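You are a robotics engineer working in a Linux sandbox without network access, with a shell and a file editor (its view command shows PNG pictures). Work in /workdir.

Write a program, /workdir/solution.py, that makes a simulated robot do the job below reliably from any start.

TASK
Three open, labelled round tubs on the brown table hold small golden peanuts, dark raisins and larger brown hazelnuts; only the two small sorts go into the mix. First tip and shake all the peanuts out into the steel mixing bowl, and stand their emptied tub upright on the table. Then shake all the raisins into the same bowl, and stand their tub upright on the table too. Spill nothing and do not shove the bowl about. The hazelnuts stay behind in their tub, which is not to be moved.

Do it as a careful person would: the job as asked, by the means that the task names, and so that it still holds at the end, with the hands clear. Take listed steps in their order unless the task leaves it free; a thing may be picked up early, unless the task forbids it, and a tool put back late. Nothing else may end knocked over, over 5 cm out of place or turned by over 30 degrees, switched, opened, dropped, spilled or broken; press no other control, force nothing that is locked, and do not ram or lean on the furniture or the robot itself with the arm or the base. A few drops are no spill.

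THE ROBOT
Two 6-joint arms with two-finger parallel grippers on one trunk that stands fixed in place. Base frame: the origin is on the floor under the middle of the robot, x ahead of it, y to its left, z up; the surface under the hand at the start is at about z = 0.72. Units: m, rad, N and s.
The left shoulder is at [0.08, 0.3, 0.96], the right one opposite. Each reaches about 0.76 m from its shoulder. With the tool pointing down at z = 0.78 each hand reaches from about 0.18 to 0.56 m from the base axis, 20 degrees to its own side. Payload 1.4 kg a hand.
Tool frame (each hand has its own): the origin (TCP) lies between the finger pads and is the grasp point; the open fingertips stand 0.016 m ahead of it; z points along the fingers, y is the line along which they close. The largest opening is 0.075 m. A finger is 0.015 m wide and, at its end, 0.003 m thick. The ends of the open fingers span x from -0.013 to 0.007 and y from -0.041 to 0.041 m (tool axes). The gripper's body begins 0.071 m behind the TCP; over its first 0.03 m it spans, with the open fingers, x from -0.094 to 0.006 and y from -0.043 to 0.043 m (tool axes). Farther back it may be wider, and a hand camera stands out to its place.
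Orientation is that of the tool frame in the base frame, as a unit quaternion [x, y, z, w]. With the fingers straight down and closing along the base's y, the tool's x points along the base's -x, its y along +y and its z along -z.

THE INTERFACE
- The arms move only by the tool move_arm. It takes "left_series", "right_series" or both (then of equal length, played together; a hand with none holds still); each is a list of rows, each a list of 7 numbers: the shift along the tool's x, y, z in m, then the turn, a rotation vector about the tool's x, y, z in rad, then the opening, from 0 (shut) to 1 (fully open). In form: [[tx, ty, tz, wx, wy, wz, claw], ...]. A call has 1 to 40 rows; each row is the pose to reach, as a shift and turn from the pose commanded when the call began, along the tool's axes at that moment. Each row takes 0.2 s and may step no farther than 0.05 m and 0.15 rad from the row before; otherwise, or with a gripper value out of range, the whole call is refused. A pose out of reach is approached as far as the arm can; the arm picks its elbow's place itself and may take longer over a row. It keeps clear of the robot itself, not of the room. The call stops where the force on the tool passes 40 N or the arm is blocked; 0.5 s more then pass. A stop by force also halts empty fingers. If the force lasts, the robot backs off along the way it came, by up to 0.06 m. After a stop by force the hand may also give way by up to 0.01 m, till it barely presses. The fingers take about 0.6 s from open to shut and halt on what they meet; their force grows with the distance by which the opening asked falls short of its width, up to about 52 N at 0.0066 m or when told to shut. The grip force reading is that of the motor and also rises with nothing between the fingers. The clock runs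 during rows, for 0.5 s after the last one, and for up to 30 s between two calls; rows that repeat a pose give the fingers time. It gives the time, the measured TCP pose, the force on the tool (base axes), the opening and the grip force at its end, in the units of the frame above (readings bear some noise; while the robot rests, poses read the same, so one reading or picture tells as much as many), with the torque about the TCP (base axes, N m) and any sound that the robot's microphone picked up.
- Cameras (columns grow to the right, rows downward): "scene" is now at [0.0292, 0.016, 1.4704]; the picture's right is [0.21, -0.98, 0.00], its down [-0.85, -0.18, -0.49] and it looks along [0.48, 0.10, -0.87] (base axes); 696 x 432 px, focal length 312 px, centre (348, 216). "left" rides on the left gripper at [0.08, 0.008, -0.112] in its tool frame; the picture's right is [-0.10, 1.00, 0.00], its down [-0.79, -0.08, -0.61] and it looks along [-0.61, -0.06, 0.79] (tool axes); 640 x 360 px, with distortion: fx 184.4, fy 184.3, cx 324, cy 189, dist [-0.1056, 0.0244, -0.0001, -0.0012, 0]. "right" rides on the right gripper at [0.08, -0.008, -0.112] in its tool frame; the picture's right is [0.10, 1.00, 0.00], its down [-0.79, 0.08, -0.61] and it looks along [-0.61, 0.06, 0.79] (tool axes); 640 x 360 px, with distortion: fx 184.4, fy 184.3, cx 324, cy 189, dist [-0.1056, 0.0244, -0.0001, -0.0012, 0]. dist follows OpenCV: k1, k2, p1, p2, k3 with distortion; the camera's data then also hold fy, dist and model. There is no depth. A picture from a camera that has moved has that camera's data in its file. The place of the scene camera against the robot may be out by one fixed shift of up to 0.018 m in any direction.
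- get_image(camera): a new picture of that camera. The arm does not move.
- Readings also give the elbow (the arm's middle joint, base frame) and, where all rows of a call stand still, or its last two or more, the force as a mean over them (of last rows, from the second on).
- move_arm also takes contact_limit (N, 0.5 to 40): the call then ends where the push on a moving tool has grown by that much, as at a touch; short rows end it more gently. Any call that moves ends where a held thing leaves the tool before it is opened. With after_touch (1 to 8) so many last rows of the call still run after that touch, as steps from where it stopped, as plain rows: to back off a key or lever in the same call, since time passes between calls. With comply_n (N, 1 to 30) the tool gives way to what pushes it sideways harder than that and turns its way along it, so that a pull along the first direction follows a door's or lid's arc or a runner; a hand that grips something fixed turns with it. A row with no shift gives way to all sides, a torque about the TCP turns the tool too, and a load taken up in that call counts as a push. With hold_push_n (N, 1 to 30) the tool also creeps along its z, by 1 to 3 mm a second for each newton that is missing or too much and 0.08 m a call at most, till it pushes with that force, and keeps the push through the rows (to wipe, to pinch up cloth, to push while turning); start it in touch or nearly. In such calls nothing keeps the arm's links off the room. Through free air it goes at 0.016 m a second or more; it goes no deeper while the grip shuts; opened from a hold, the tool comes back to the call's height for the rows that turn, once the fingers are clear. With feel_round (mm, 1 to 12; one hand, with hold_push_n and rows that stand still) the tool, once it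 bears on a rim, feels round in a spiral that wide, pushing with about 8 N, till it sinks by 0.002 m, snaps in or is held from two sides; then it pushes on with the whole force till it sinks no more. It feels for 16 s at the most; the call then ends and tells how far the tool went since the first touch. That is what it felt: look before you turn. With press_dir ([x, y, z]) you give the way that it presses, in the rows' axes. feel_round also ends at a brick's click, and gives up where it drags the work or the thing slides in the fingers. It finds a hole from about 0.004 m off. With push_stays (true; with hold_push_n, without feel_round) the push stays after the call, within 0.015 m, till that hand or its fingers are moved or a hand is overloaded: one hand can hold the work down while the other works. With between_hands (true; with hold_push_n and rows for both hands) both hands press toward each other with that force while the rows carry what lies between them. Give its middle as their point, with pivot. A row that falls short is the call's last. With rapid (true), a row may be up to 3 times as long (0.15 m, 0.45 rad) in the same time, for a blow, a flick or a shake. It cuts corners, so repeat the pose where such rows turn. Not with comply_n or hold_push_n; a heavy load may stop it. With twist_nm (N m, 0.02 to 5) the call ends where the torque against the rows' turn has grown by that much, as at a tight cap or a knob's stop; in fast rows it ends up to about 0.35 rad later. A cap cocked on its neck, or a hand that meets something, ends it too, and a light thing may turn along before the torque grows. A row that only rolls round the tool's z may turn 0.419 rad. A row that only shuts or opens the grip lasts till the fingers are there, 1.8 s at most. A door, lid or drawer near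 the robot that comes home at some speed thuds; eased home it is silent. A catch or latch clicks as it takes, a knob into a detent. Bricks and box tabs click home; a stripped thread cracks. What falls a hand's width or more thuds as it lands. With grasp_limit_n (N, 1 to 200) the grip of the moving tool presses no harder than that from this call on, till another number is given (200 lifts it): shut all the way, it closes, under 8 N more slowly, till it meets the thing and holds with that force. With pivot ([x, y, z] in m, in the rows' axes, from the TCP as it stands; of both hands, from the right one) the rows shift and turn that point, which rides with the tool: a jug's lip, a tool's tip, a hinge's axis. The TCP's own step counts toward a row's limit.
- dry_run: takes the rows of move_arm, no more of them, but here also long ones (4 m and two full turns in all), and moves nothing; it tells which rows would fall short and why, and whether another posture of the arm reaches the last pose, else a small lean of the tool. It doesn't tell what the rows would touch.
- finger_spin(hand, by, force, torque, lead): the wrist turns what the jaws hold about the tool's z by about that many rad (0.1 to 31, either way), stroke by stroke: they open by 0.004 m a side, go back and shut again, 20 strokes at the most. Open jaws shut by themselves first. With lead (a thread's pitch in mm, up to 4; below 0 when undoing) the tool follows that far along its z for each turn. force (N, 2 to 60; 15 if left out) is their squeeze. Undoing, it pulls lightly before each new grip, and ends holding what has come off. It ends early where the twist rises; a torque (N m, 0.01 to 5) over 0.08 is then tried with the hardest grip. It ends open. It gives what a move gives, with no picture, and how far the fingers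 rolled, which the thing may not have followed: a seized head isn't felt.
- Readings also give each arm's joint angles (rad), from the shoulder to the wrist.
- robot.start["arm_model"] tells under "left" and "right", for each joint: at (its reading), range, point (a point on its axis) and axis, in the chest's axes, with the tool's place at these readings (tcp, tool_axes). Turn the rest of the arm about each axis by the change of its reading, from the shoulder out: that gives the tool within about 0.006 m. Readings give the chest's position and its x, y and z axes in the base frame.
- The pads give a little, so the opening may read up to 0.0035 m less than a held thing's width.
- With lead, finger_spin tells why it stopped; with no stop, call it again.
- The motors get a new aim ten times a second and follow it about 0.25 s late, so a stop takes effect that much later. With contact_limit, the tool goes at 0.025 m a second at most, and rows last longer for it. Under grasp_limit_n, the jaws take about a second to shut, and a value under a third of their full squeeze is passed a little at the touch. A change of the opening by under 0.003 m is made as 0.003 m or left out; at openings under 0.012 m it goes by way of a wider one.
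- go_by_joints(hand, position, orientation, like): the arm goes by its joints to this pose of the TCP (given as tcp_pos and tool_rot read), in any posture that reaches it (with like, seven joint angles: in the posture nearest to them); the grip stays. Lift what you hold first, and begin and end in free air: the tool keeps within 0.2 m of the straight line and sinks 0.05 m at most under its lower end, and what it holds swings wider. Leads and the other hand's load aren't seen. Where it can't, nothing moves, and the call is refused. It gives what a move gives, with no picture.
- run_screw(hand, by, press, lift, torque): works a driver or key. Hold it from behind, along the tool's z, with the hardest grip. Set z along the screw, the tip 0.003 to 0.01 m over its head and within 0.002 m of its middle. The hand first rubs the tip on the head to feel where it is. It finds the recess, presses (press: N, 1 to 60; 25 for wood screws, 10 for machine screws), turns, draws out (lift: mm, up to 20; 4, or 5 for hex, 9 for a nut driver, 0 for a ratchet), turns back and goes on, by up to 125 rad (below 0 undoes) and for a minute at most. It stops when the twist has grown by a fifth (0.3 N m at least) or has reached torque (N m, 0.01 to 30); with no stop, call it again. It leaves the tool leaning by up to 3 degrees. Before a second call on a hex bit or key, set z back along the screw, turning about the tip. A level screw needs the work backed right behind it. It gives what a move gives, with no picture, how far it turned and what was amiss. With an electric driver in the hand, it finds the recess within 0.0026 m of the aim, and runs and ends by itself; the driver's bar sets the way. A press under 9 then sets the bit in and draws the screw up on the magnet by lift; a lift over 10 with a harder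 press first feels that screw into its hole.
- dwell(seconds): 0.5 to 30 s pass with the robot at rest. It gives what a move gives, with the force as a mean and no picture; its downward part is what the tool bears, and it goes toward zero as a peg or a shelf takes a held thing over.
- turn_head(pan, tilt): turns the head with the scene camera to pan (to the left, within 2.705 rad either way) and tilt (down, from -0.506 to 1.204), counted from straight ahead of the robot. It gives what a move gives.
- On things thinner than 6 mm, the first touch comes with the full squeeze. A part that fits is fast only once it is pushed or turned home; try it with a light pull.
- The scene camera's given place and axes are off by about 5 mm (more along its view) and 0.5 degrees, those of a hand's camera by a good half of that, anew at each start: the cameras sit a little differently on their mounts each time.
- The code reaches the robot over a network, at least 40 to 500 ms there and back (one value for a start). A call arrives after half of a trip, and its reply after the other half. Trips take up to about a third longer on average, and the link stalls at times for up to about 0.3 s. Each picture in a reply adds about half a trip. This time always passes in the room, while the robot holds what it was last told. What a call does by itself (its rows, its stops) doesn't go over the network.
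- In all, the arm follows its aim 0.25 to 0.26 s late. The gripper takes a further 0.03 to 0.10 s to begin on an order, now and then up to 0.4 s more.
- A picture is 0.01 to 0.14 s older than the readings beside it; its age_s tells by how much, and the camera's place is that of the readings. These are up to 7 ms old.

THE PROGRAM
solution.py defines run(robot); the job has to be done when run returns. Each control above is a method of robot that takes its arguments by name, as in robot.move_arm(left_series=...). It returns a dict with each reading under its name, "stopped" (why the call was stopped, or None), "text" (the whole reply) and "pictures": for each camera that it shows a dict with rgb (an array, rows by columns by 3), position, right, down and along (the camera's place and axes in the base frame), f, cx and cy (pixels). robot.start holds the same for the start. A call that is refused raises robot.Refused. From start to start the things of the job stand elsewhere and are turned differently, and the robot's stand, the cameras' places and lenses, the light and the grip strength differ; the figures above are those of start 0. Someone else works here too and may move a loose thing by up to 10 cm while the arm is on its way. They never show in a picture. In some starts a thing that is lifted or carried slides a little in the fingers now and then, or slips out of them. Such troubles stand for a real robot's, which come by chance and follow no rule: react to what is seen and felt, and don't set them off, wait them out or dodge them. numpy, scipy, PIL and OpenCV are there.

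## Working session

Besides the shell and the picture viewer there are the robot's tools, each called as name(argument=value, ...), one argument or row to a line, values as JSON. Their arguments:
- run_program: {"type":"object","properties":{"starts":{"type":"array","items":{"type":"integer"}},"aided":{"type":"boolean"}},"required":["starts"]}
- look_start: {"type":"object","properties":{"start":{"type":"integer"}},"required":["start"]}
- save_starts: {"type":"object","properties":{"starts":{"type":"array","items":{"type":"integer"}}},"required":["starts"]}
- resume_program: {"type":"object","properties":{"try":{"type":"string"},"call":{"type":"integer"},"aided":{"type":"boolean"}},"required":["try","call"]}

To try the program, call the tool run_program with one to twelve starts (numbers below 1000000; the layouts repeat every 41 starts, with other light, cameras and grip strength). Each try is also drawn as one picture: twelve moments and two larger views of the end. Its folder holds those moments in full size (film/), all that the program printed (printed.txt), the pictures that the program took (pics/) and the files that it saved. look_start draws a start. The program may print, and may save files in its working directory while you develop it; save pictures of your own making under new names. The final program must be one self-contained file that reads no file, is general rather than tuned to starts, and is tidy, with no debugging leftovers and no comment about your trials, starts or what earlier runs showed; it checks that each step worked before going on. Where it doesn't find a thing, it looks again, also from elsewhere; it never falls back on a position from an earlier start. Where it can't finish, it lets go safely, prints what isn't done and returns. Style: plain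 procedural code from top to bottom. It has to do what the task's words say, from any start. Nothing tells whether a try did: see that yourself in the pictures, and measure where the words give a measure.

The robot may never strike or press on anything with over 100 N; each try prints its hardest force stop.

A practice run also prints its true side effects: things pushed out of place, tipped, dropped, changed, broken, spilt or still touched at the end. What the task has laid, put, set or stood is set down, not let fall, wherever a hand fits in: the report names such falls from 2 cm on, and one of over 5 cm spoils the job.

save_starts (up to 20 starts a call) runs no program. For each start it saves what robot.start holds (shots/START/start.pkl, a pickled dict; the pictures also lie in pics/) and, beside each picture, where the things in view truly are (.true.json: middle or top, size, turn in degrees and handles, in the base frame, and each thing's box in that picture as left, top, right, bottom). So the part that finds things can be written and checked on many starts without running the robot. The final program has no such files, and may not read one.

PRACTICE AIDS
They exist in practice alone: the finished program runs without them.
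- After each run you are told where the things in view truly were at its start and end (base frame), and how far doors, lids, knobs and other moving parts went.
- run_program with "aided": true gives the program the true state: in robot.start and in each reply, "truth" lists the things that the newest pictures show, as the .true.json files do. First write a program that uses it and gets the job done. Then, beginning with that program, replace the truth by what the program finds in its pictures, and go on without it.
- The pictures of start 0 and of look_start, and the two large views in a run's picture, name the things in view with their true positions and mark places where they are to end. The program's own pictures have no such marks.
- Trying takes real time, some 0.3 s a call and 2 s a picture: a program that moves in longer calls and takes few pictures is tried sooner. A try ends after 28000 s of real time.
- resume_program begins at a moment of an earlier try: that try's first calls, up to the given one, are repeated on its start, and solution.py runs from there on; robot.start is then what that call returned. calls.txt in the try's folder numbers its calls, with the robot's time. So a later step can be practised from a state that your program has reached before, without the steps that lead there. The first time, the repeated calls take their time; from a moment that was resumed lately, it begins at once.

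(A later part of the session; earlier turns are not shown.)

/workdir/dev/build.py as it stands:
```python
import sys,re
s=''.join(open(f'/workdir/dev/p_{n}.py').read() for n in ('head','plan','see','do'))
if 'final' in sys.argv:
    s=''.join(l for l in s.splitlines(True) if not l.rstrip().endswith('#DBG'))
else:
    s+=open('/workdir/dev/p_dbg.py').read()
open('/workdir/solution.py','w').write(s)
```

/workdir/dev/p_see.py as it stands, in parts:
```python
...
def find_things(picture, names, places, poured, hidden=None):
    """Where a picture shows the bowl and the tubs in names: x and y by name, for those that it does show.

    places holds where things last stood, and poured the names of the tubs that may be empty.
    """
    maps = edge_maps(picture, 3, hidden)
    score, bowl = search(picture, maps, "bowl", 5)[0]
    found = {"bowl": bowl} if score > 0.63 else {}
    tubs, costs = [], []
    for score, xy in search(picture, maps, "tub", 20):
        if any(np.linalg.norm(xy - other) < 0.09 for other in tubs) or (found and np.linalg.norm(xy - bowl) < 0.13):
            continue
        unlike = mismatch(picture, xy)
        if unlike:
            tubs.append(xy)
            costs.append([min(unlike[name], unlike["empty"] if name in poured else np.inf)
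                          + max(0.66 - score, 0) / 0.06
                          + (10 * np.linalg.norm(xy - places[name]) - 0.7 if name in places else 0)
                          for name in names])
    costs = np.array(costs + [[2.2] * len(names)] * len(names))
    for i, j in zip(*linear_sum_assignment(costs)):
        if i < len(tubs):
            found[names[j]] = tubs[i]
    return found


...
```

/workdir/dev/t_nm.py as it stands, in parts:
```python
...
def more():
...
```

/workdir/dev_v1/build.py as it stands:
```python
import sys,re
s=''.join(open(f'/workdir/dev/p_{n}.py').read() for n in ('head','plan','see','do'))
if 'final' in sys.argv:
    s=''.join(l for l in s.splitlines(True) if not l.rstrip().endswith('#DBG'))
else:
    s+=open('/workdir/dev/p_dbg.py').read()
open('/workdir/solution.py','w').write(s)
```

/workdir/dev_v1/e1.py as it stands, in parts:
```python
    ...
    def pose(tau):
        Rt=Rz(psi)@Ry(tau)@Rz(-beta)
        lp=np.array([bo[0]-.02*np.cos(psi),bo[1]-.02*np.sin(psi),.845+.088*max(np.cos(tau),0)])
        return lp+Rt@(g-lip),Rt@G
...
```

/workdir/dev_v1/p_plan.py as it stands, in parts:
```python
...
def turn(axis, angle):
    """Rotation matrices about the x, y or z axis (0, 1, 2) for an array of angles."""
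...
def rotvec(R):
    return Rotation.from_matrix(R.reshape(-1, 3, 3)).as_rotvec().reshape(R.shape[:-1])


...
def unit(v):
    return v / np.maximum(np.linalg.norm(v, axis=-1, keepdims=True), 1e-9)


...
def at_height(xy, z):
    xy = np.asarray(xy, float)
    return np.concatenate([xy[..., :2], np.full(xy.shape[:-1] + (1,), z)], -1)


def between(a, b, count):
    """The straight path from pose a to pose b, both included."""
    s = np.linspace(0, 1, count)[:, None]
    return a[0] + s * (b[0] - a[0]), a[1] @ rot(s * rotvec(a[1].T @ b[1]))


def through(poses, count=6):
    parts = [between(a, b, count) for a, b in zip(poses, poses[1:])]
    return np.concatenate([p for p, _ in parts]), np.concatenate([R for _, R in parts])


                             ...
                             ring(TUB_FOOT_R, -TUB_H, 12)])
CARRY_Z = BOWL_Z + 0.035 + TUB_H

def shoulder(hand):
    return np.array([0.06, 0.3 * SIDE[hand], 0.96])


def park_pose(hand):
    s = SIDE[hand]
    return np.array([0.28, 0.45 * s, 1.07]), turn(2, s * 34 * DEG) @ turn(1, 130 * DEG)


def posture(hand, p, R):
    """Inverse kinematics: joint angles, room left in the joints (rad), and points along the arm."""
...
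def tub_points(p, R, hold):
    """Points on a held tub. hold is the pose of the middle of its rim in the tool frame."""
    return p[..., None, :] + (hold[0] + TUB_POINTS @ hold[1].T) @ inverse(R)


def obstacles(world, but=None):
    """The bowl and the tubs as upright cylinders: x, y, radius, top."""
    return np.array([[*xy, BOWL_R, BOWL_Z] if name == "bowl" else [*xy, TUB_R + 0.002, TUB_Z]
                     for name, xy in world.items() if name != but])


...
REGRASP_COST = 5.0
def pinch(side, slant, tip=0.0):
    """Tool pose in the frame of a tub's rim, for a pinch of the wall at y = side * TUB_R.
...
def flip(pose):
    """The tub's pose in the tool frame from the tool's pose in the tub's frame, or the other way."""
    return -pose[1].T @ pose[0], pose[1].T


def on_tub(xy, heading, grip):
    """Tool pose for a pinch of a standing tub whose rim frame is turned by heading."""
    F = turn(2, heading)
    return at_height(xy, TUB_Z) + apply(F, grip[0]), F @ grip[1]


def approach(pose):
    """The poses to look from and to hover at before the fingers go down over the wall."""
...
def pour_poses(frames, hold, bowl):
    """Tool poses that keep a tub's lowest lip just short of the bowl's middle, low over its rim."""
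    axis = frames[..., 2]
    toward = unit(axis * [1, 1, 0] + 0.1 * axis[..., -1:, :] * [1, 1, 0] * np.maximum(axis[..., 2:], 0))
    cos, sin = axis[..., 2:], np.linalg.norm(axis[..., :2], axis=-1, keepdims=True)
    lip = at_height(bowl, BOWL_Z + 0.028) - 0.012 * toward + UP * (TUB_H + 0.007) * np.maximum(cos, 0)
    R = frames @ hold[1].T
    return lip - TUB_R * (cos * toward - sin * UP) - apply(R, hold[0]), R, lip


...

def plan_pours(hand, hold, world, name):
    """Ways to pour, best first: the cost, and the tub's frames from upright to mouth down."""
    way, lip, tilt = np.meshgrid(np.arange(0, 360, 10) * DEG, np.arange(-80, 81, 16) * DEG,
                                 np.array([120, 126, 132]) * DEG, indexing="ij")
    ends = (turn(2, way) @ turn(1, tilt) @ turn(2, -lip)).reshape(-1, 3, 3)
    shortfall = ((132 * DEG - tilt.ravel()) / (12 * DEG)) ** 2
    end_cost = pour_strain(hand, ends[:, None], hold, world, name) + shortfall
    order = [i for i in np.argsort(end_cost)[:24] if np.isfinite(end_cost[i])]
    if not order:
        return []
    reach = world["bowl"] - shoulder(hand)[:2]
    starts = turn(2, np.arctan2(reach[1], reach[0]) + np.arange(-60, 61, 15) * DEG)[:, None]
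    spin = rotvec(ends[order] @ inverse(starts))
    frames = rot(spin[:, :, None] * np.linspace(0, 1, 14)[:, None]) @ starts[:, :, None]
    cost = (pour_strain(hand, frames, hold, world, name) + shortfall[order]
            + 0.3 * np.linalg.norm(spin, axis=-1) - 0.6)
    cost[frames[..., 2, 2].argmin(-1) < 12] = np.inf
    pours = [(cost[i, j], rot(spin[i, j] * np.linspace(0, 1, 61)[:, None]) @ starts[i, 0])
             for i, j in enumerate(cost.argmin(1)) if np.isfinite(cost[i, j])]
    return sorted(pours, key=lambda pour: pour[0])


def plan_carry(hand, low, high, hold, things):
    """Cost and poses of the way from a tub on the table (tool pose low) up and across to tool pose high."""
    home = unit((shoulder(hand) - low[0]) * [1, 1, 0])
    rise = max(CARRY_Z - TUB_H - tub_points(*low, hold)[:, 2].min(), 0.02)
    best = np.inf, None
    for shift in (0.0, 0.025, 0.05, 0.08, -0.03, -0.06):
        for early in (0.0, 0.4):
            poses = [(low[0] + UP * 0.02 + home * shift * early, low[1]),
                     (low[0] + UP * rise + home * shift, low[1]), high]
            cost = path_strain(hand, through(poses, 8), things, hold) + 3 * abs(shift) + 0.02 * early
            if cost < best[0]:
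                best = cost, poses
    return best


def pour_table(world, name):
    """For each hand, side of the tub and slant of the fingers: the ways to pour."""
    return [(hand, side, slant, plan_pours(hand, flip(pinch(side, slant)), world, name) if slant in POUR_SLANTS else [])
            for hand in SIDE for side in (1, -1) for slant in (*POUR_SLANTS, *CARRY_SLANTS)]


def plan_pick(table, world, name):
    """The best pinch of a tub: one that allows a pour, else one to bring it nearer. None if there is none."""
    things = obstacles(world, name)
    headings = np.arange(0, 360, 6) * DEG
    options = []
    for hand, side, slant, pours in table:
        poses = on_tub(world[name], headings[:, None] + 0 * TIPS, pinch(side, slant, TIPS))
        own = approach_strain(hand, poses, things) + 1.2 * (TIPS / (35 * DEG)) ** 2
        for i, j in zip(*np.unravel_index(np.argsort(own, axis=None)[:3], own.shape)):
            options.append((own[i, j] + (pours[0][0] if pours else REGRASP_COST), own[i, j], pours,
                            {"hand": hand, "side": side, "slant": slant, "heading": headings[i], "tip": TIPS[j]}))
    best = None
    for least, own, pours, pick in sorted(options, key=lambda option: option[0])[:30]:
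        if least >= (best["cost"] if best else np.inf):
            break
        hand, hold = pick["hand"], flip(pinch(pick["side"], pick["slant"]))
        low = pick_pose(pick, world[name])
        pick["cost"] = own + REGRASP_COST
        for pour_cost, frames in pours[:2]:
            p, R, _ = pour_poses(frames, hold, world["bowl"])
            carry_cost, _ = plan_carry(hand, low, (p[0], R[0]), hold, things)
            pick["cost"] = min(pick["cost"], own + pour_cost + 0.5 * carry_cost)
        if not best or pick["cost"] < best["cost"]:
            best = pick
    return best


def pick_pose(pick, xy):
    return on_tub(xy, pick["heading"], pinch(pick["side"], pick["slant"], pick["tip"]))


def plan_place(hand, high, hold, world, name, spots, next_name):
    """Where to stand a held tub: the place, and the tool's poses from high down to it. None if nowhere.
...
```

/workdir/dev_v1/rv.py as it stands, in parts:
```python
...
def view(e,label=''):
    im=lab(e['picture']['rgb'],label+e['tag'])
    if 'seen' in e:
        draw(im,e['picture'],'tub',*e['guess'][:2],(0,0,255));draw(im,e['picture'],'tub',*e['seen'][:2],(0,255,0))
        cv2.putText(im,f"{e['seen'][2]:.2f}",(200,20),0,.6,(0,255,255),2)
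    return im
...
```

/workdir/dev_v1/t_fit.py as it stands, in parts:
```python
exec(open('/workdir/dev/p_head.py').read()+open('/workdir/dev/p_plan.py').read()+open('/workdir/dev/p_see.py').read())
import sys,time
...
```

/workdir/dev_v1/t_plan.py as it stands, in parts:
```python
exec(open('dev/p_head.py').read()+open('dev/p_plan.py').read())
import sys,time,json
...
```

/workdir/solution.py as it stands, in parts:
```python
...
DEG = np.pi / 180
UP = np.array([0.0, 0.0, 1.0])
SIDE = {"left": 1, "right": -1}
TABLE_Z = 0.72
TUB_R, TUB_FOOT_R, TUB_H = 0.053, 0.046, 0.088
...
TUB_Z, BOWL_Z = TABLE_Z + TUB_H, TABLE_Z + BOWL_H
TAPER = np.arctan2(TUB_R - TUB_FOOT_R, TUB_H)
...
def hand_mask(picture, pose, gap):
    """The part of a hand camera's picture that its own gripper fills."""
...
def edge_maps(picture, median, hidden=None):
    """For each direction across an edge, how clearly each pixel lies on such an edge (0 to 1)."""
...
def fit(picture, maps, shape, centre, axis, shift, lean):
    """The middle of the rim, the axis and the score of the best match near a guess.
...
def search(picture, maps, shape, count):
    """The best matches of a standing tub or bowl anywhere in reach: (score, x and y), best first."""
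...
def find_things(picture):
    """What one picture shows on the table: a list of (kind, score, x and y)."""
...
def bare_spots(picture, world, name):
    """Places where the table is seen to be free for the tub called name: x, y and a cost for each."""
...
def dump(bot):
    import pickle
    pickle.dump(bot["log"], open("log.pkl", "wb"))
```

View /workdir/dev/m0.png

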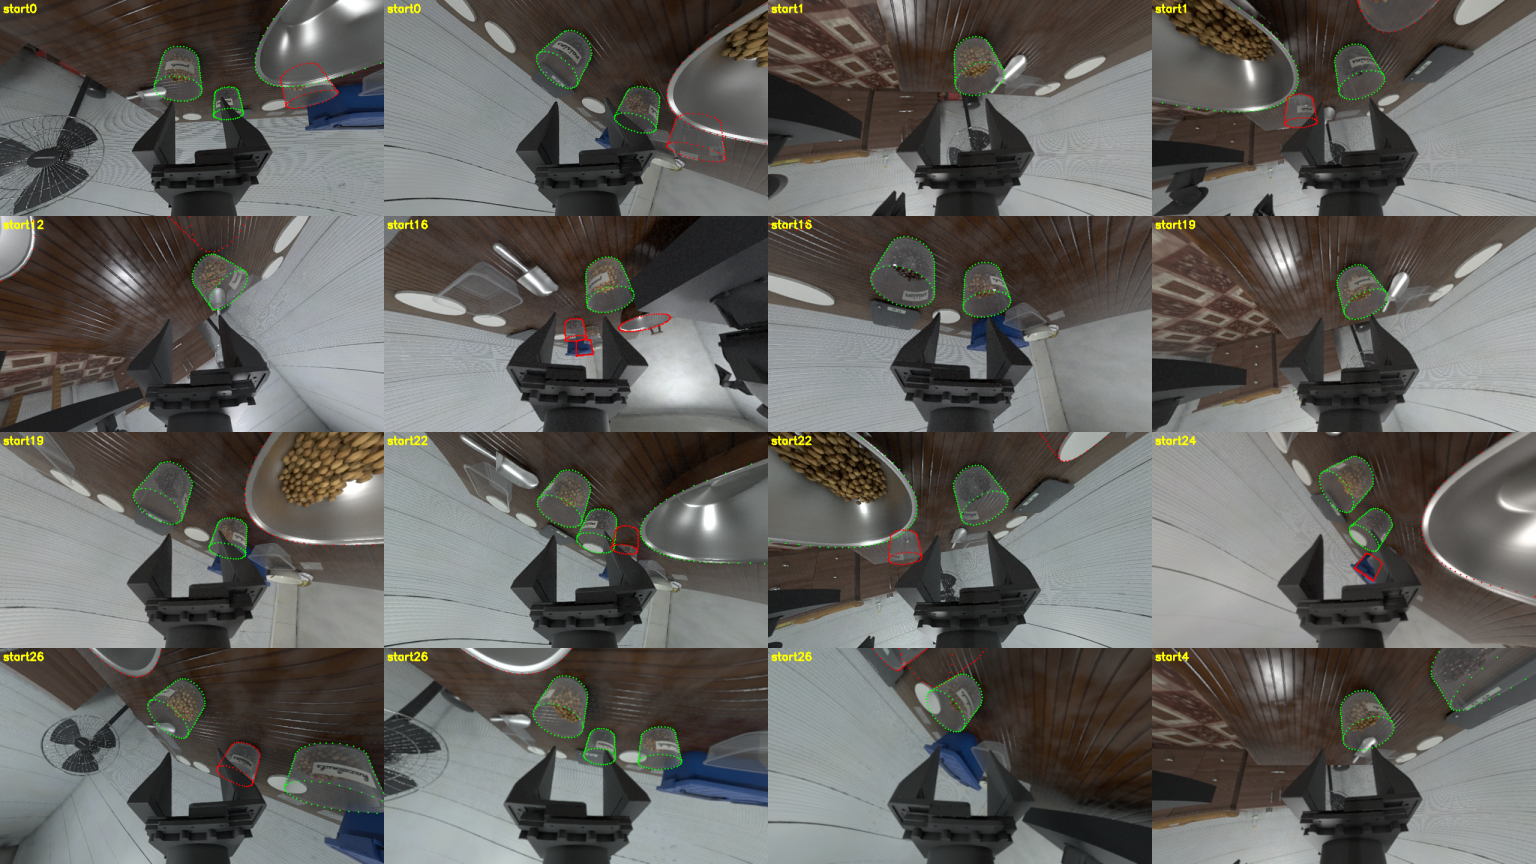

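```bash
cd /workdir; python3 - <<'E'
s=open('dev/p_plan.py').read()
s=s.replace('''CARRY_Z = BOWL_Z + 0.035 + TUB_H''','''CARRY_Z = BOWL_Z + 0.05''')
s=s.replace('''UP * (TUB_H + 0.007) * np.maximum(cos, 0)''','''UP * (TUB_H + 0.02) * np.maximum(cos, 0)''')
s=s.replace('''def plan_pours(hand, hold, world, name):
    """Ways to pour, best first: the cost, and the tub's frames from upright to mouth down."""''','''def plan_pours(hand, hold, world, name, start=None):
    """Ways to pour, best first: the cost, and the tub's frames from upright, or from start, to mouth down."""''')
s=s.replace("np.array([120, 126, 132]) * DEG","np.arange(108, 133, 6) * DEG")
s=s.replace("np.argsort(end_cost)[:24] if","np.argsort(end_cost)[:24 if start is None else 300] if")
s=s.replace('''    starts = turn(2, np.arctan2(reach[1], reach[0]) + np.arange(-60, 61, 15) * DEG)[:, None]
''','''    upright = turn(2, np.arctan2(reach[1], reach[0]) + np.arange(-60, 61, 15) * DEG)
    starts = upright[:, None] if start is None else start[None, None]
''')
s=s.replace('''    rise = max(CARRY_Z - TUB_H - tub_points(*low, hold)[:, 2].min(), 0.02)
''','''    foot = tub_points(*low, hold)[:, 2].min()
    first = max(TABLE_Z + 0.035 - foot, 0.01)
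''').replace('''(low[0] + UP * 0.02 + home * shift * early, low[1]),
                     (low[0] + UP * rise + home * shift, low[1]), high]''','''(low[0] + UP * first + home * shift * early, low[1]),
                     (low[0] + UP * max(CARRY_Z - foot, first) + home * shift, low[1]), high]''')
s=s.replace('''def pour_table(world, name):''','''def plan_carry_and_pour(hand, low, hold, world, name, pours):
    """The best of pours, counting the way there from tool pose low: cost, frames and the poses of that way."""
    best = np.inf, None, None
    for cost, frames in pours:
        p, R, _ = pour_poses(frames, hold, world["bowl"])
        carry_cost, poses = plan_carry(hand, low, (p[0], R[0]), hold, obstacles(world, name))
        if cost + 0.5 * carry_cost < best[0]:
            best = cost + 0.5 * carry_cost, frames, poses
    return best


def pour_table(world, name):''')
s=s.replace('''        hand, hold = pick["hand"], flip(pinch(pick["side"], pick["slant"]))
        low = pick_pose(pick, world[name])
        pick["cost"] = own + REGRASP_COST
        for pour_cost, frames in pours[:2]:
            p, R, _ = pour_poses(frames, hold, world["bowl"])
            carry_cost, _ = plan_carry(hand, low, (p[0], R[0]), hold, things)
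            pick["cost"] = min(pick["cost"], own + pour_cost + 0.5 * carry_cost)
''','''        hold = flip(pinch(pick["side"], pick["slant"]))
        rest, _, _ = plan_carry_and_pour(pick["hand"], pick_pose(pick, world[name]), hold, world, name, pours[:2])
        pick["cost"] = own + min(rest, REGRASP_COST)
''')
s=s.replace('''def pick_pose(pick, xy):
    return on_tub(xy, pick["heading"], pinch(pick["side"], pick["slant"], pick["tip"]))''','''def pick_pose(pick, xy, z=TUB_Z):
    p, R = on_tub(xy, pick["heading"], pinch(pick["side"], pick["slant"], pick["tip"]))
    return p + UP * (z - TUB_Z), R''')
s=s.replace('''def through(poses, count=6):
    parts = [between(a, b, count) for a, b in zip(poses, poses[1:])]
    return np.concatenate([p for p, _ in parts]), np.concatenate([R for _, R in parts])
''','''def through(poses, count):
    parts = [between(a, b, count) for a, b in zip(poses, poses[1:])]
    return np.concatenate([p for p, _ in parts]), np.concatenate([R for _, R in parts])


def apart(a, b):
    """The distance and the angle between two poses."""
    return np.linalg.norm(b[0] - a[0]), np.linalg.norm(rotvec(a[1].T @ b[1]))


def in_steps(poses, step, swing):
    """The way from the first pose through the others, in steps of at most step (m) and swing (rad)."""
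    steps = []
    for a, b in zip(poses, poses[1:]):
        distance, angle = apart(a, b)
        steps += list(zip(*between(a, b, int(max(distance / step, angle / swing)) + 2)))[1:]
    return steps


def raised(pose, by):
    return pose[0] + UP * by, pose[1]
''')
open('dev/p_plan.py','w').write(s)
E
cat > dev/p_do.py <<'E'


# ---------------------------------------------------------------- moving

FULL_GAP, PINCH_GAP = 0.075, 0.064


class Hitch(Exception):
    """A step has not worked."""


def pose_of(bot, hand):
    reading = bot["reading"]
    return np.array(reading[hand + "_tcp_pos"]), Rotation.from_quat(reading[hand + "_tool_rot"]).as_matrix()


def holds_wall(bot, hand):
    return bot["gap"][hand] == 0 and 0.0015 < bot["reading"][hand + "_finger_gap"] < 0.02


def play(bot, hand, poses, gaps):
    """Send one row for each pose, and return the number of the row at which the call ended.

    The rows count from the tool as it is read, not as it was commanded, which takes up its sag.
    """
    p0, R0 = pose_of(bot, hand)
    rows = np.array([[*R0.T @ (p - p0), *rotvec(R0.T @ R), gap / FULL_GAP] for (p, R), gap in zip(poses, gaps)])
    bot["reading"] = bot["robot"].move_arm(**{hand + "_series": rows.tolist()})
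    note(bot, "move", hand=hand, goal=poses[-1])  #DBG
    remarks = [str(value) for key, value in bot["reading"].items() if key == "stopped" or "out of reach" in key]
    row = re.search(r"row (\d+)", " ".join(remarks))
    return int(row[1]) if row else len(rows)


def glide(bot, hand, poses, step=0.02, swing=0.08):
    """Go straight from pose to pose, passing over what is out of reach."""
    ahead = in_steps([pose_of(bot, hand), *poses], step, swing)
    while ahead:
        lead = in_steps([pose_of(bot, hand), ahead[0]], 0.048, 0.12)[:-1]
        rows = (lead + ahead)[:40]
        ahead = ahead[max(play(bot, hand, rows, [bot["gap"][hand]] * len(rows)) - len(lead), 1):]
        stop = bot["reading"]["stopped"]
        if bot["gap"][hand] == 0 and not holds_wall(bot, hand):
            raise Hitch("the tub is not in the fingers")
        if stop and "left the tool" not in stop:
            raise Hitch(stop)


def reach(bot, hand, poses, step, within):
    """Glide, and ask again for the last pose where the soft joints have missed it."""
    glide(bot, hand, poses, step)
    for _ in range(3):
        if apart(pose_of(bot, hand), poses[-1])[0] > within:
            glide(bot, hand, poses[-1:], 0.01)
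    if apart(pose_of(bot, hand), poses[-1])[0] > within + 0.012:
        raise Hitch("the arm does not get where it is sent")


def swing_to(bot, hand, pose):
    """Go by the joints to a pose high over the table."""
    try:
        bot["reading"] = bot["robot"].go_by_joints(hand=hand, position=pose[0].tolist(),
                                                   orientation=Rotation.from_matrix(pose[1]).as_quat().tolist())
        note(bot, "joints", hand=hand, goal=pose)  #DBG
    except bot["robot"].Refused:
        print("REFUSED joints")  #DBG
        glide(bot, hand, [pose], 0.03, 0.12)
    if bot["reading"]["stopped"]:
        raise Hitch(bot["reading"]["stopped"])


def set_gap(bot, hand, gap):
    """Open or shut the fingers slowly, so that they don't fling the tub."""
    bot["gap"][hand] = gap
    for _ in range(4):
        now = bot["reading"][hand + "_finger_gap"]
        gaps = np.linspace(min(now, FULL_GAP), gap, max(int(abs(gap - now) / 0.0032), 1) + 1)[1:]
        gaps = [*gaps, gap]
        play(bot, hand, [pose_of(bot, hand)] * len(gaps), gaps)
        if not bot["reading"]["stopped"]:
            break


def park(bot, hand):
    """Lift the empty hand clear of the table and take it out of the scene camera's view."""
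    if bot["gap"][hand] == 0:
        set_gap(bot, hand, PINCH_GAP)
    p, R = pose_of(bot, hand)
    if np.linalg.norm(p - park_pose(hand)[0]) < 0.05:
        return
    if p[2] < 0.95:
        inward = unit((shoulder(hand) - p) * [1, 1, 0]) * (np.linalg.norm(shoulder(hand) - p) > 0.55)
        way = [approach((p, R))[1]] if p[2] < BOWL_Z + 0.02 else []
        glide(bot, hand, [*way, (at_height(p + 0.04 * inward, 0.97), R)], 0.03)
    swing_to(bot, hand, park_pose(hand))


# ---------------------------------------------------------------- looking

TUBS = ("peanuts", "raisins", "hazelnuts")
VIEWS = (("scene", 0.0, 0.95), ("scene", 0.35, 0.8), ("scene", -0.35, 1.1), ("left", 0, 0), ("right", 0, 0))


def snap(bot, camera):
    """A picture, and the part of it that the hand which carries the camera fills."""
    reply = bot["robot"].get_image(camera=camera)
    note(bot, bot.get("tag"), reply=reply, camera=camera)  #DBG
    picture = reply["pictures"][camera]
    if camera == "scene":
        return {**picture, "position": picture["position"] + at_height(bot["shift"], 0)}, None
    return picture, hand_mask(picture, pose_of(bot, camera), bot["reading"][camera + "_finger_gap"])


def survey(bot):
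    """Park the hands and find the bowl and the tubs, from more views if need be. Returns the names found."""
    for hand in SIDE:
        park(bot, hand)
    found = {}
    bot["tag"] = "survey"  #DBG
    for camera, pan, tilt in VIEWS:
        if camera == "scene":
            bot["reading"] = bot["robot"].turn_head(pan=pan, tilt=tilt)
        else:
            swing_to(bot, camera, (np.array([0.34, 0.2 * SIDE[camera], 0.99]), turn(1, 160 * DEG)))
        picture, hidden = snap(bot, camera)
        if camera != "scene":
            park(bot, camera)
        elif not pan:
            bot["overview"] = picture
        for name, xy in find_things(picture, TUBS, bot["world"], bot["poured"], hidden).items():
            if name not in found and all(np.linalg.norm(xy - other) > 0.09 for other in found.values()):
                found[name] = xy
        if len(found) == 1 + len(TUBS):
            break
    print("  survey", camera, pan, {k[:3]: v.round(2).tolist() for k, v in found.items()}) if pan or len(found) < 4 else 0  #DBG
    bot["world"].update(found)
    return set(found)


def watch(bot, but):
    """Follow what has been moved, as far as the scene camera sees past the arm. Returns the names moved."""
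    world = bot["world"]
    bot["tag"] = "watch"  #DBG
    found = find_things(snap(bot, "scene")[0], [name for name in TUBS if name in world and name != but],
                        world, bot["poured"])
    moved = {name: xy for name, xy in found.items() if 0.025 < np.linalg.norm(xy - world[name]) < 0.15}
    print("  MOVED", {k: (v - world[k]).round(3).tolist() for k, v in moved.items()}) if moved else 0  #DBG
    world.update(moved)
    return set(moved)


def correct_scene(bot, error):
    """Take up the scene camera's error of place, as a hand camera has measured it from near."""
    bot["shift"] = bot["shift"] + error
    bot["world"].update({name: xy + error for name, xy in bot["world"].items()})
    bot["overview"]["position"] = bot["overview"]["position"] + at_height(error, 0)


def see_tub(bot, hand, guess, doubt, least):
    """The middle of the rim of a standing tub near guess, seen by the hand's camera."""
    picture, hidden = snap(bot, hand)
    centre, axis, score = fit(picture, edge_maps(picture, 5, hidden), "tub", guess, UP, doubt, 3 * DEG)
    bot["log"][-1].update(guess=(guess, UP), seen=(centre, axis, score))  #DBG
    if score < least:
        raise Hitch("the tub is not where it was seen")
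    return centre


def see_hold(bot, hand):
    """Measure anew how the tub lies in the fingers. Returns the picture and its edge maps."""
    picture, hidden = snap(bot, hand)
    maps = edge_maps(picture, 5, hidden)
    p, R = pose_of(bot, hand)
    in_tool = {**picture, "position": R.T @ (picture["position"] - p),
               **{way: R.T @ picture[way] for way in ("right", "down", "along")}}
    centre, frame = bot["hold"]
    side = np.sign(centre[1])
    # The wall runs through the jaws, so the tub is free only to slide along them and turn between them.
    guess = np.array([centre[0], side * (TUB_R - 0.004), centre[2]]), unit(frame[:, 2] * [1, 0, 1] + [0, side * TAPER, 0])
    centre, z, score = fit(in_tool, maps, "tub", *guess, np.array([0.008, 0.003, 0.008]), np.array([2, 7]) * DEG)
    bot["log"][-1].update(guess=(p + R @ guess[0], R @ guess[1]), seen=(p + R @ centre, R @ z, score))  #DBG
    x = unit(np.cross([0, 1, 0], z))
    bot["hold"] = centre, np.stack([x, np.cross(z, x), z], -1)
    return picture, maps


# ---------------------------------------------------------------- the steps of the job


def go_and_look(bot, name):
    """Bring a hand near a tub and measure its place. Returns the pinch to make and the middle of its rim."""
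    world = bot["world"]
    table = pour_table(world, name)
    aim = world[name]
    pick = plan_pick(table, world, name)
    if not pick:
        aim = aim - [0.03, 0]
        pick = plan_pick(table, {**world, name: aim}, name)
    if not pick:
        raise Hitch("no hand reaches the tub")
    hand = pick["hand"]
    look, _ = approach(pick_pose(pick, aim))
    swing_to(bot, hand, (look[0] + UP * 0.08 + 0.03 * unit(shoulder(hand) - look[0]), look[1]))
    bot["gap"][hand] = PINCH_GAP
    glide(bot, hand, [look])
    if watch(bot, name):
        raise Hitch("something has been moved")
    bot["tag"] = "look"  #DBG
    centre = see_tub(bot, hand, at_height(world[name], TUB_Z), 0.018, 0.42)
    error = centre[:2] - world[name]
    if np.linalg.norm(error) > 0.025:
        # Either the tub has been moved or the scene camera is off. A second survey tells which.
        before = world[name]
        if name in survey(bot) and np.linalg.norm(world[name] - before) < 0.012:
            correct_scene(bot, error)
        print("  error", error.round(3), "survey change", (world[name] - before).round(3))  #DBG
        raise Hitch("the tub is not where it was seen")
    correct_scene(bot, error)
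    pick = plan_pick([row for row in table if row[:3] == (hand, pick["side"], pick["slant"])], world, name)
    if not pick:
        raise Hitch("the hand does not reach the tub")
    print(name, hand, pick["side"], *(f"{k} {pick[k] / DEG:.0f}" for k in ("slant", "tip", "heading")), f"{pick['cost']:.1f}")  #DBG
    return pick, centre


def take(bot, name):
    """Pinch a tub's wall and lift it off the table. Returns the hand."""
    pick, centre = go_and_look(bot, name)
    hand = pick["hand"]
    reach(bot, hand, approach(pick_pose(pick, centre, centre[2])), 0.015, 0.003)
    bot["tag"] = "hover"  #DBG
    centre = see_tub(bot, hand, centre, 0.006, 0.26)
    reach(bot, hand, [pick_pose(pick, centre, centre[2])], 0.015, 0.003)
    bot["tag"] = "in"; see_tub(bot, hand, centre, 0.006, 0)  #DBG
    bot["taken at"] = p, R = pose_of(bot, hand)
    bot["hold"] = flip(pinch(pick["side"], pick["slant"]))
    set_gap(bot, hand, 0.0)
    bot["tag"] = "shut"; snap(bot, hand)  #DBG
    if not holds_wall(bot, hand):
        raise Hitch("the fingers have missed the tub's wall")
    reach(bot, hand, [(p + UP * 0.025 + 0.01 * unit(shoulder(hand) - p), R)], 0.008, 0.01)
    bot["tag"] = "lift"  #DBG
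    see_hold(bot, hand)
    if flip(bot["hold"])[0][2] > -0.006:
        raise Hitch("the fingers hold only the brim")
    return hand


def carry_to_bowl(bot, hand, name):
    """Bring the tub upright over the bowl. Returns the frames of the pour, or None if this hold allows none."""
    for _ in range(3):
        pours = plan_pours(hand, bot["hold"], bot["world"], name)
        _, frames, poses = plan_carry_and_pour(hand, pose_of(bot, hand), bot["hold"], bot["world"], name, pours)
        if poses is None:
            break
        reach(bot, hand, poses[:2], 0.015, 0.008)
        glide(bot, hand, poses[2:])
        if "bowl" not in watch(bot, name):
            return frames
    return None


def pour(bot, hand, name, frames):
    """Tip the tub and shake it out over the bowl, then bring it upright. False if the pour was not begun."""
    world = bot["world"]
    trail = list(zip(*pour_poses(frames, bot["hold"], world["bowl"])[:2]))[:np.argmax(frames[:, 2, 2] < np.cos(48 * DEG))]
    try:
        glide(bot, hand, trail[::2] + trail[-1:])
        bot["tag"] = "half"  #DBG
        picture, maps = see_hold(bot, hand)
        bowl, _, score = fit(picture, maps, "bowl", at_height(world["bowl"], BOWL_Z), UP,
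                             np.array([0.02, 0.02, 0.006]), 3 * DEG)
        bot["log"][-1].update(bowl=(bowl, score, world["bowl"]))  #DBG
        if score > 0.38:
            world["bowl"] = bowl[:2]
        elif score < 0.3 or np.linalg.norm(bowl[:2] - world["bowl"]) > 0.03:
            print("  bowl not seen", score)  #DBG
            return False
        pours = plan_pours(hand, bot["hold"], world, name, pose_of(bot, hand)[1] @ bot["hold"][1])
        if not pours:
            print("  no pour from half")  #DBG
            return False
        frames = pours[0][1][::2]
        p, R, _ = pour_poses(frames, bot["hold"], world["bowl"])
        trail += list(zip(p, R))
        bot["poured"].add(name)
        shake = np.where(np.arange(len(p)) % 2, -0.03, 0.012) * (frames[:, 2, 2] < np.cos(95 * DEG))
        glide(bot, hand, list(zip(p + shake[:, None] * frames[:, :, 2], R)), 0.048)
        bot["tag"] = "tipped"; snap(bot, hand)  #DBG
        glide(bot, hand, trail[-1:])
        p, R = pose_of(bot, hand)
        glide(bot, hand, [(p + by * frames[-1, :, 2], R) for by in [-0.032, 0.012] * 7 + [-0.015]], 0.048)
        bot["tag"] = "shaken"; snap(bot, hand)  #DBG
        return True
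    finally:
        now = np.argmin([apart(pose_of(bot, hand), pose)[1] for pose in trail])
        glide(bot, hand, [raised(pose, 0.012) for pose in trail[max(now - 3, 0)::-3] + trail[:1]], 0.03, 0.12)


def lower_and_release(bot, hand, pose):
    """Lower the tub till the table stops it, which should be at pose, then open and draw the hand away."""
    p, R = pose
    glide(bot, hand, [raised(pose, 0.02)], 0.008)
    stalls = 0
    for _ in range(10):
        before = pose_of(bot, hand)[0][2]
        glide(bot, hand, [(at_height(p, before - 0.008), R)], 0.004)
        now = pose_of(bot, hand)[0][2]
        bot["tag"] = "lower"; snap(bot, hand)  #DBG
        stalls = stalls + 1 if before - now < 0.003 else 0
        if stalls >= (1 if now < p[2] + 0.004 else 2) or now < p[2] - 0.025:
            break
    if now > p[2] + 0.03:
        raise Hitch("the tub does not come down to the table")
    set_gap(bot, hand, PINCH_GAP)
    bot["tag"] = "open"; snap(bot, hand)  #DBG
    look, hover = approach(pose)
    glide(bot, hand, [hover, look], 0.015)
    bot["tag"] = "left"; snap(bot, hand)  #DBG


def put_down(bot, hand, name, next_name):
    """Stand the held tub on a bare part of the table. Returns whether it was seen to be empty."""
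    world = bot["world"]
    bot["tag"] = "back"  #DBG
    see_hold(bot, hand)
    p, R = pose_of(bot, hand)
    foot = tub_points(p, R, bot["hold"])[:, 2].min()
    high = (p, R) if foot > BOWL_Z else (p + UP * (CARRY_Z - foot) + 0.04 * unit(shoulder(hand) - p), R)
    place = plan_place(hand, high, bot["hold"], world, name, bare_spots(bot["overview"], world, name), next_name)
    if not place:
        raise Hitch("there is no free place for the tub")
    print("  place", place["xy"].round(2), f"{place['cost']:.1f}")  #DBG
    glide(bot, hand, [high, place["poses"][0]])
    glide(bot, hand, [raised(place["poses"][1], 0.005)])
    bot["tag"] = "down"  #DBG
    picture, _ = see_hold(bot, hand)
    world[name] = place["xy"]
    lower_and_release(bot, hand, on_tub(place["xy"], place["heading"], flip(bot["hold"])))
    return True


def put_back(bot, hand):
    """After a hitch, stand a tub that is still held where it was taken up."""
    p, R = bot["taken at"]
    now = pose_of(bot, hand)
    if np.linalg.norm((now[0] - p)[:2]) > 0.04:
        height = max(now[0][2], CARRY_Z + TUB_H)
        glide(bot, hand, [(at_height(now[0], height), now[1]),
                          (at_height(p + 0.04 * unit(shoulder(hand) - p), height), R)])
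    lower_and_release(bot, hand, (p, R))


def empty_tub(bot, name, next_name):
    """One go at a tub: find it, take it, pour it out and stand it down. Returns whether it is empty."""
    missing = {"bowl", name} - survey(bot)
    if missing:
        raise Hitch("not found: " + ", ".join(sorted(missing)))
    hand = take(bot, name)
    frames = carry_to_bowl(bot, hand, name)
    poured = frames is not None and pour(bot, hand, name, frames)
    return put_down(bot, hand, name, next_name if poured else name) and poured


def let_go(bot):
    """Stand down what a hand still holds, and take the hands away from the table."""
    for hand in SIDE:
        for _ in range(2):
            try:
                if holds_wall(bot, hand):
                    put_back(bot, hand)
                park(bot, hand)
                break
            except (Hitch, bot["robot"].Refused) as why:
                print(f"The {hand} hand could not be cleared at once: {why}")


def run(robot):
    bot = {"robot": robot, "reading": robot.start, "gap": {hand: FULL_GAP for hand in SIDE},
           "world": {}, "poured": set(), "shift": np.zeros(2)}
    bot["log"] = []  #DBG
    ATEXIT.append(bot)  #DBG
    left = ["peanuts", "raisins"]
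    for _ in range(10):
        try:
            if left and empty_tub(bot, left[0], left[1] if left[1:] else None):
                left.pop(0)
            if not left:
                for name in sorted({"bowl", *TUBS} - survey(bot)):
                    print(f"Not seen standing at the end: {name}")
                return
        except (Hitch, robot.Refused) as why:
            print(f"Starting over: {why}")
            let_go(bot)
    let_go(bot)
    print("Not done:", ", ".join(f"emptying the tub of {name}" for name in left) or "the last look over the table")
E
cat > dev/p_dbg.py <<'E'


ATEXIT = []


def note(bot, tag, reply=None, **more):
    r = bot["reading"]
    entry = {"tag": tag, "reading": {k: v for k, v in r.items() if k not in ("pictures", "arm_model")}, **more}
    if reply:
        entry.update(picture=reply["pictures"][more["camera"]], truth=reply.get("truth"))
    elif r.get("stopped"):
        print("  STOPPED", r["t"], str(r["stopped"])[:70])
    bot["log"].append(entry)


_run = run


def run(robot):
    import pickle
    try:
        _run(robot)
    finally:
        pickle.dump(ATEXIT[-1]["log"], open("log.pkl", "wb"))
E
python3 dev/build.py; python3 -m pyflakes solution.py 2>/dev/null; python3 - <<'E'
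exec(open('/workdir/solution.py').read())
print(posture('left',np.array([0.34,0.2,0.99]),turn(1,160*DEG))[:2])
E
(python3 dev/t_plan.py 0 0,1,2,3,4,5,6,7,8,9,10,11,12,13,14,15 > /tmp/a.txt &  python3 dev/t_plan.py 0 16,17,18,19,20,21,22,23,24,25,26,27,28,29,30 > /tmp/b.txt; wait); cat /tmp/a.txt /tmp/b.txt | cut -c1-230
```

```text
(array([-0.36150043, -0.0501275 ,  1.83055153,  1.03303055,  0.12126199,
       -0.34140067]), np.float64(0.49696945431063666))
 0 | pea 1.5 l+1 sl54 tip0 cl41 rm0.58 tilt126 pl3.4 [-0.05 -0.05] | rai 3.0 l+1 sl54 tip30 cl43 rm0.09 tilt126 pl0.9 [-0.1  -0.05] 7s
 1 | pea 1.4 l-1 sl54 tip0 cl112 rm0.58 tilt126 pl2.5 [-0.    0.01] | rai 2.1 l-1 sl54 tip0 cl29 rm0.20 tilt126 pl0.6 [-0.03 -0.08] 7s
 2 | pea 1.5 l+1 sl54 tip0 cl87 rm0.77 tilt126 pl1.8 [-0.01 -0.  ] | rai 1.5 l-1 sl54 tip0 cl61 rm0.44 tilt126 pl0.4 [-0.02 -0.01] 7s
 3 | pea 1.4 r+1 sl54 tip0 cl42 rm0.77 tilt126 pl3.1 [-0.01 -0.02] | rai 2.8 l-1 sl54 tip24 cl30 rm0.06 tilt126 pl0.6 [-0.07  0.05] 6s
 4 | pea 1.4 l+1 sl54 tip0 cl76 rm0.41 tilt126 pl2.4 [-0.02 -0.01] | rai 2.0 l-1 sl54 tip16 cl60 rm0.15 tilt126 pl0.7 [-0.05 -0.01] 6s
 5 | pea 2.7 l+1 sl54 tip24 cl44 rm0.06 tilt126 pl2.6 [-0.09 -0.01] | rai 2.0 l-1 sl54 tip16 cl51 rm0.16 tilt126 pl0.8 [-0.2   0.32] 6s
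 6 | pea 1.4 l+1 sl54 tip0 cl55 rm0.74 tilt126 pl1.9 [-0.01 -0.01] | rai 1.6 l-1 sl54 tip0 cl57 rm0.60 tilt126 pl0.6 [ 0.03 -0.04] 6s
 7 | pea 1.4 l-1 sl54 tip0 cl60 rm0.47 tilt126 pl2.3 [-0.01  0.01] | rai 1.9 l-1 sl54 tip0 cl24 rm0.35 tilt126 pl0.7 [-0.13  0.24] 6s
 8 | pea 3.7 r-1 sl54 tip36 cl47 rm0.04 tilt126 pl2.1 [-0.11 -0.06] | rai 1.6 l+1 sl54 tip0 cl51 rm0.25 tilt126 pl0.5 [-0.01  0.02] 7s
 9 | pea 1.5 l-1 sl54 tip0 cl75 rm1.08 tilt126 pl2.0 [-0.01 -0.01] | rai 1.7 l-1 sl54 tip0 cl38 rm0.24 tilt126 pl0.7 [-0.01 -0.02] 7s
10 | pea 1.5 l+1 sl54 tip0 cl83 rm0.84 tilt126 pl2.0 [-0.    0.01] | rai 1.7 l-1 sl54 tip8 cl54 rm0.23 tilt126 pl0.5 [-0.03  0.01] 7s
11 | pea 1.5 r-1 sl54 tip0 cl58 rm0.67 tilt126 pl2.2 [ 0.   -0.01] | rai 1.7 l-1 sl54 tip8 cl48 rm0.23 tilt126 pl0.6 [-0.08  0.01] 7s
12 | pea 4.5 l+1 sl54 tip42 cl41 rm0.02 tilt126 pl4.0 [-0.15  0.01] | rai 3.4 l+1 sl54 tip24 cl17 rm0.12 tilt126 pl0.9 [-0.19  0.33] 6s
13 | pea 1.6 l+1 sl54 tip8 cl41 rm0.33 tilt126 pl2.2 [-0.02 -0.01] | rai 1.8 l-1 sl54 tip8 cl40 rm0.36 tilt126 pl0.9 [-0.14  0.34] 7s
14 | pea 1.5 l+1 sl54 tip0 cl66 rm0.31 tilt126 pl4.4 [-0.07 -0.02] | rai 4.0 l+1 sl54 tip36 cl52 rm0.01 tilt126 pl0.6 [-0.11  0.03] 7s
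15 | pea 1.5 r-1 sl54 tip0 cl46 rm0.96 tilt126 pl2.0 [-0.04 -0.09] | rai 1.5 l+1 sl54 tip0 cl52 rm0.39 tilt126 pl0.5 [0.01 0.02] 6s
16 | pea 2.0 r-1 sl54 tip8 cl29 rm0.25 tilt126 pl1.9 [ 0.03 -0.02] | rai 1.4 r-1 sl54 tip0 cl90 rm1.03 tilt126 pl0.4 [-0.02 -0.02] 7s
17 | pea 1.4 l-1 sl54 tip0 cl66 rm0.76 tilt126 pl1.8 [-0.01 -0.  ] | rai 1.4 l-1 sl54 tip0 cl45 rm0.44 tilt126 pl0.4 [-0.01 -0.  ] 6s
18 | pea 1.4 r+1 sl54 tip0 cl84 rm0.70 tilt126 pl2.3 [ 0.   -0.03] | rai 1.8 r+1 sl54 tip16 cl62 rm0.20 tilt126 pl0.6 [-0.06  0.01] 6s
19 | pea 1.9 l-1 sl54 tip16 cl123 rm0.18 tilt126 pl3.1 [-0.04  0.05] | rai 2.6 l+1 sl54 tip24 cl43 rm0.11 tilt126 pl0.9 [-0.14  0.34] 6s
20 | pea 1.5 l-1 sl54 tip0 cl131 rm0.66 tilt126 pl2.0 [-0.  0.] | rai 1.6 l-1 sl54 tip0 cl41 rm0.31 tilt126 pl0.5 [-0.05 -0.07] 6s
21 | pea 1.5 l+1 sl54 tip0 cl52 rm0.32 tilt126 pl2.2 [-0.02 -0.  ] | rai 1.7 l-1 sl54 tip0 cl37 rm0.33 tilt126 pl0.8 [-0.13  0.33] 7s
22 | pea 2.6 l-1 sl54 tip8 cl27 rm0.07 tilt126 pl3.0 [-0.08 -0.04] | rai 2.5 l-1 sl54 tip8 cl24 rm0.22 tilt126 pl0.8 [-0.13  0.33] 6s
23 | pea 1.7 l+1 sl54 tip8 cl107 rm0.19 tilt126 pl1.9 [-0.05  0.03] | rai 1.5 l-1 sl54 tip8 cl50 rm0.40 tilt126 pl0.6 [-0.07 -0.01] 7s
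24 | pea 4.2 l-1 sl54 tip36 cl22 rm0.02 tilt126 pl3.0 [-0.26  0.32] | rai 2.1 l-1 sl54 tip16 cl63 rm0.12 tilt126 pl0.6 [-0.05  0.01] 7s
25 | pea 1.5 r+1 sl54 tip0 cl39 rm0.65 tilt126 pl2.5 [-0.01 -0.03] | rai 1.9 l-1 sl54 tip16 cl74 rm0.21 tilt126 pl0.5 [-0.07 -0.02] 7s
26 | pea 7.0 l+1 sl54 tip30 cl31 rm0.03 RELOC pl2.1 [-0.15  0.11] | pea 1.4 r-1 sl54 tip0 cl35 rm0.57 tilt126 pl7.1 [-0.08  0.02] | rai 6.6 l+1 sl54 tip8 cl13 rm0.17 RELOC pl2.3 [-0.38  0.06] | rai 1.4 r-1 sl54 tip0 cl38 rm0.68 ti
27 | pea 1.5 l-1 sl54 tip0 cl110 rm0.43 tilt126 pl2.1 [-0.01  0.01] | rai 1.6 l-1 sl54 tip0 cl42 rm0.25 tilt126 pl0.5 [-0.03 -0.05] 7s
28 | pea 1.9 l-1 sl54 tip16 cl104 rm0.18 tilt126 pl2.2 [-0.04  0.06] | rai 1.6 l-1 sl54 tip8 cl36 rm0.41 tilt126 pl0.8 [-0.15  0.27] 8s
29 | pea 1.4 l+1 sl54 tip0 cl107 rm0.84 tilt126 pl1.8 [0.   0.01] | rai 1.5 l-1 sl54 tip0 cl46 rm0.52 tilt126 pl0.4 [-0.04 -0.04] 7s
30 | pea 1.5 r+1 sl54 tip0 cl36 rm0.85 tilt126 pl2.8 [-0.04 -0.04] | rai 2.5 l-1 sl54 tip24 cl39 rm0.10 tilt126 pl0.6 [-0.06  0.06] 7s
```

```bash
cd /workdir; python3 - <<'E'
s=open('dev/p_do.py').read()
s=s.replace('''    world[name] = place["xy"]
    lower_and_release(bot, hand, on_tub(place["xy"], place["heading"], flip(bot["hold"])))
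''','''    lower_and_release(bot, hand, on_tub(place["xy"], place["heading"], flip(bot["hold"])))
    world[name] = place["xy"]
''')
open('dev/p_do.py','w').write(s)
s=open('dev/p_see.py').read()
s=s.replace("(10 * np.linalg.norm(xy - places[name]) - 0.7 if name in places else 0)","(min(10 * np.linalg.norm(xy - places[name]), 2) - 0.7 if name in places else 0)")
open('dev/p_see.py','w').write(s)
E
python3 dev/build.py
```

```text
(no output)
```

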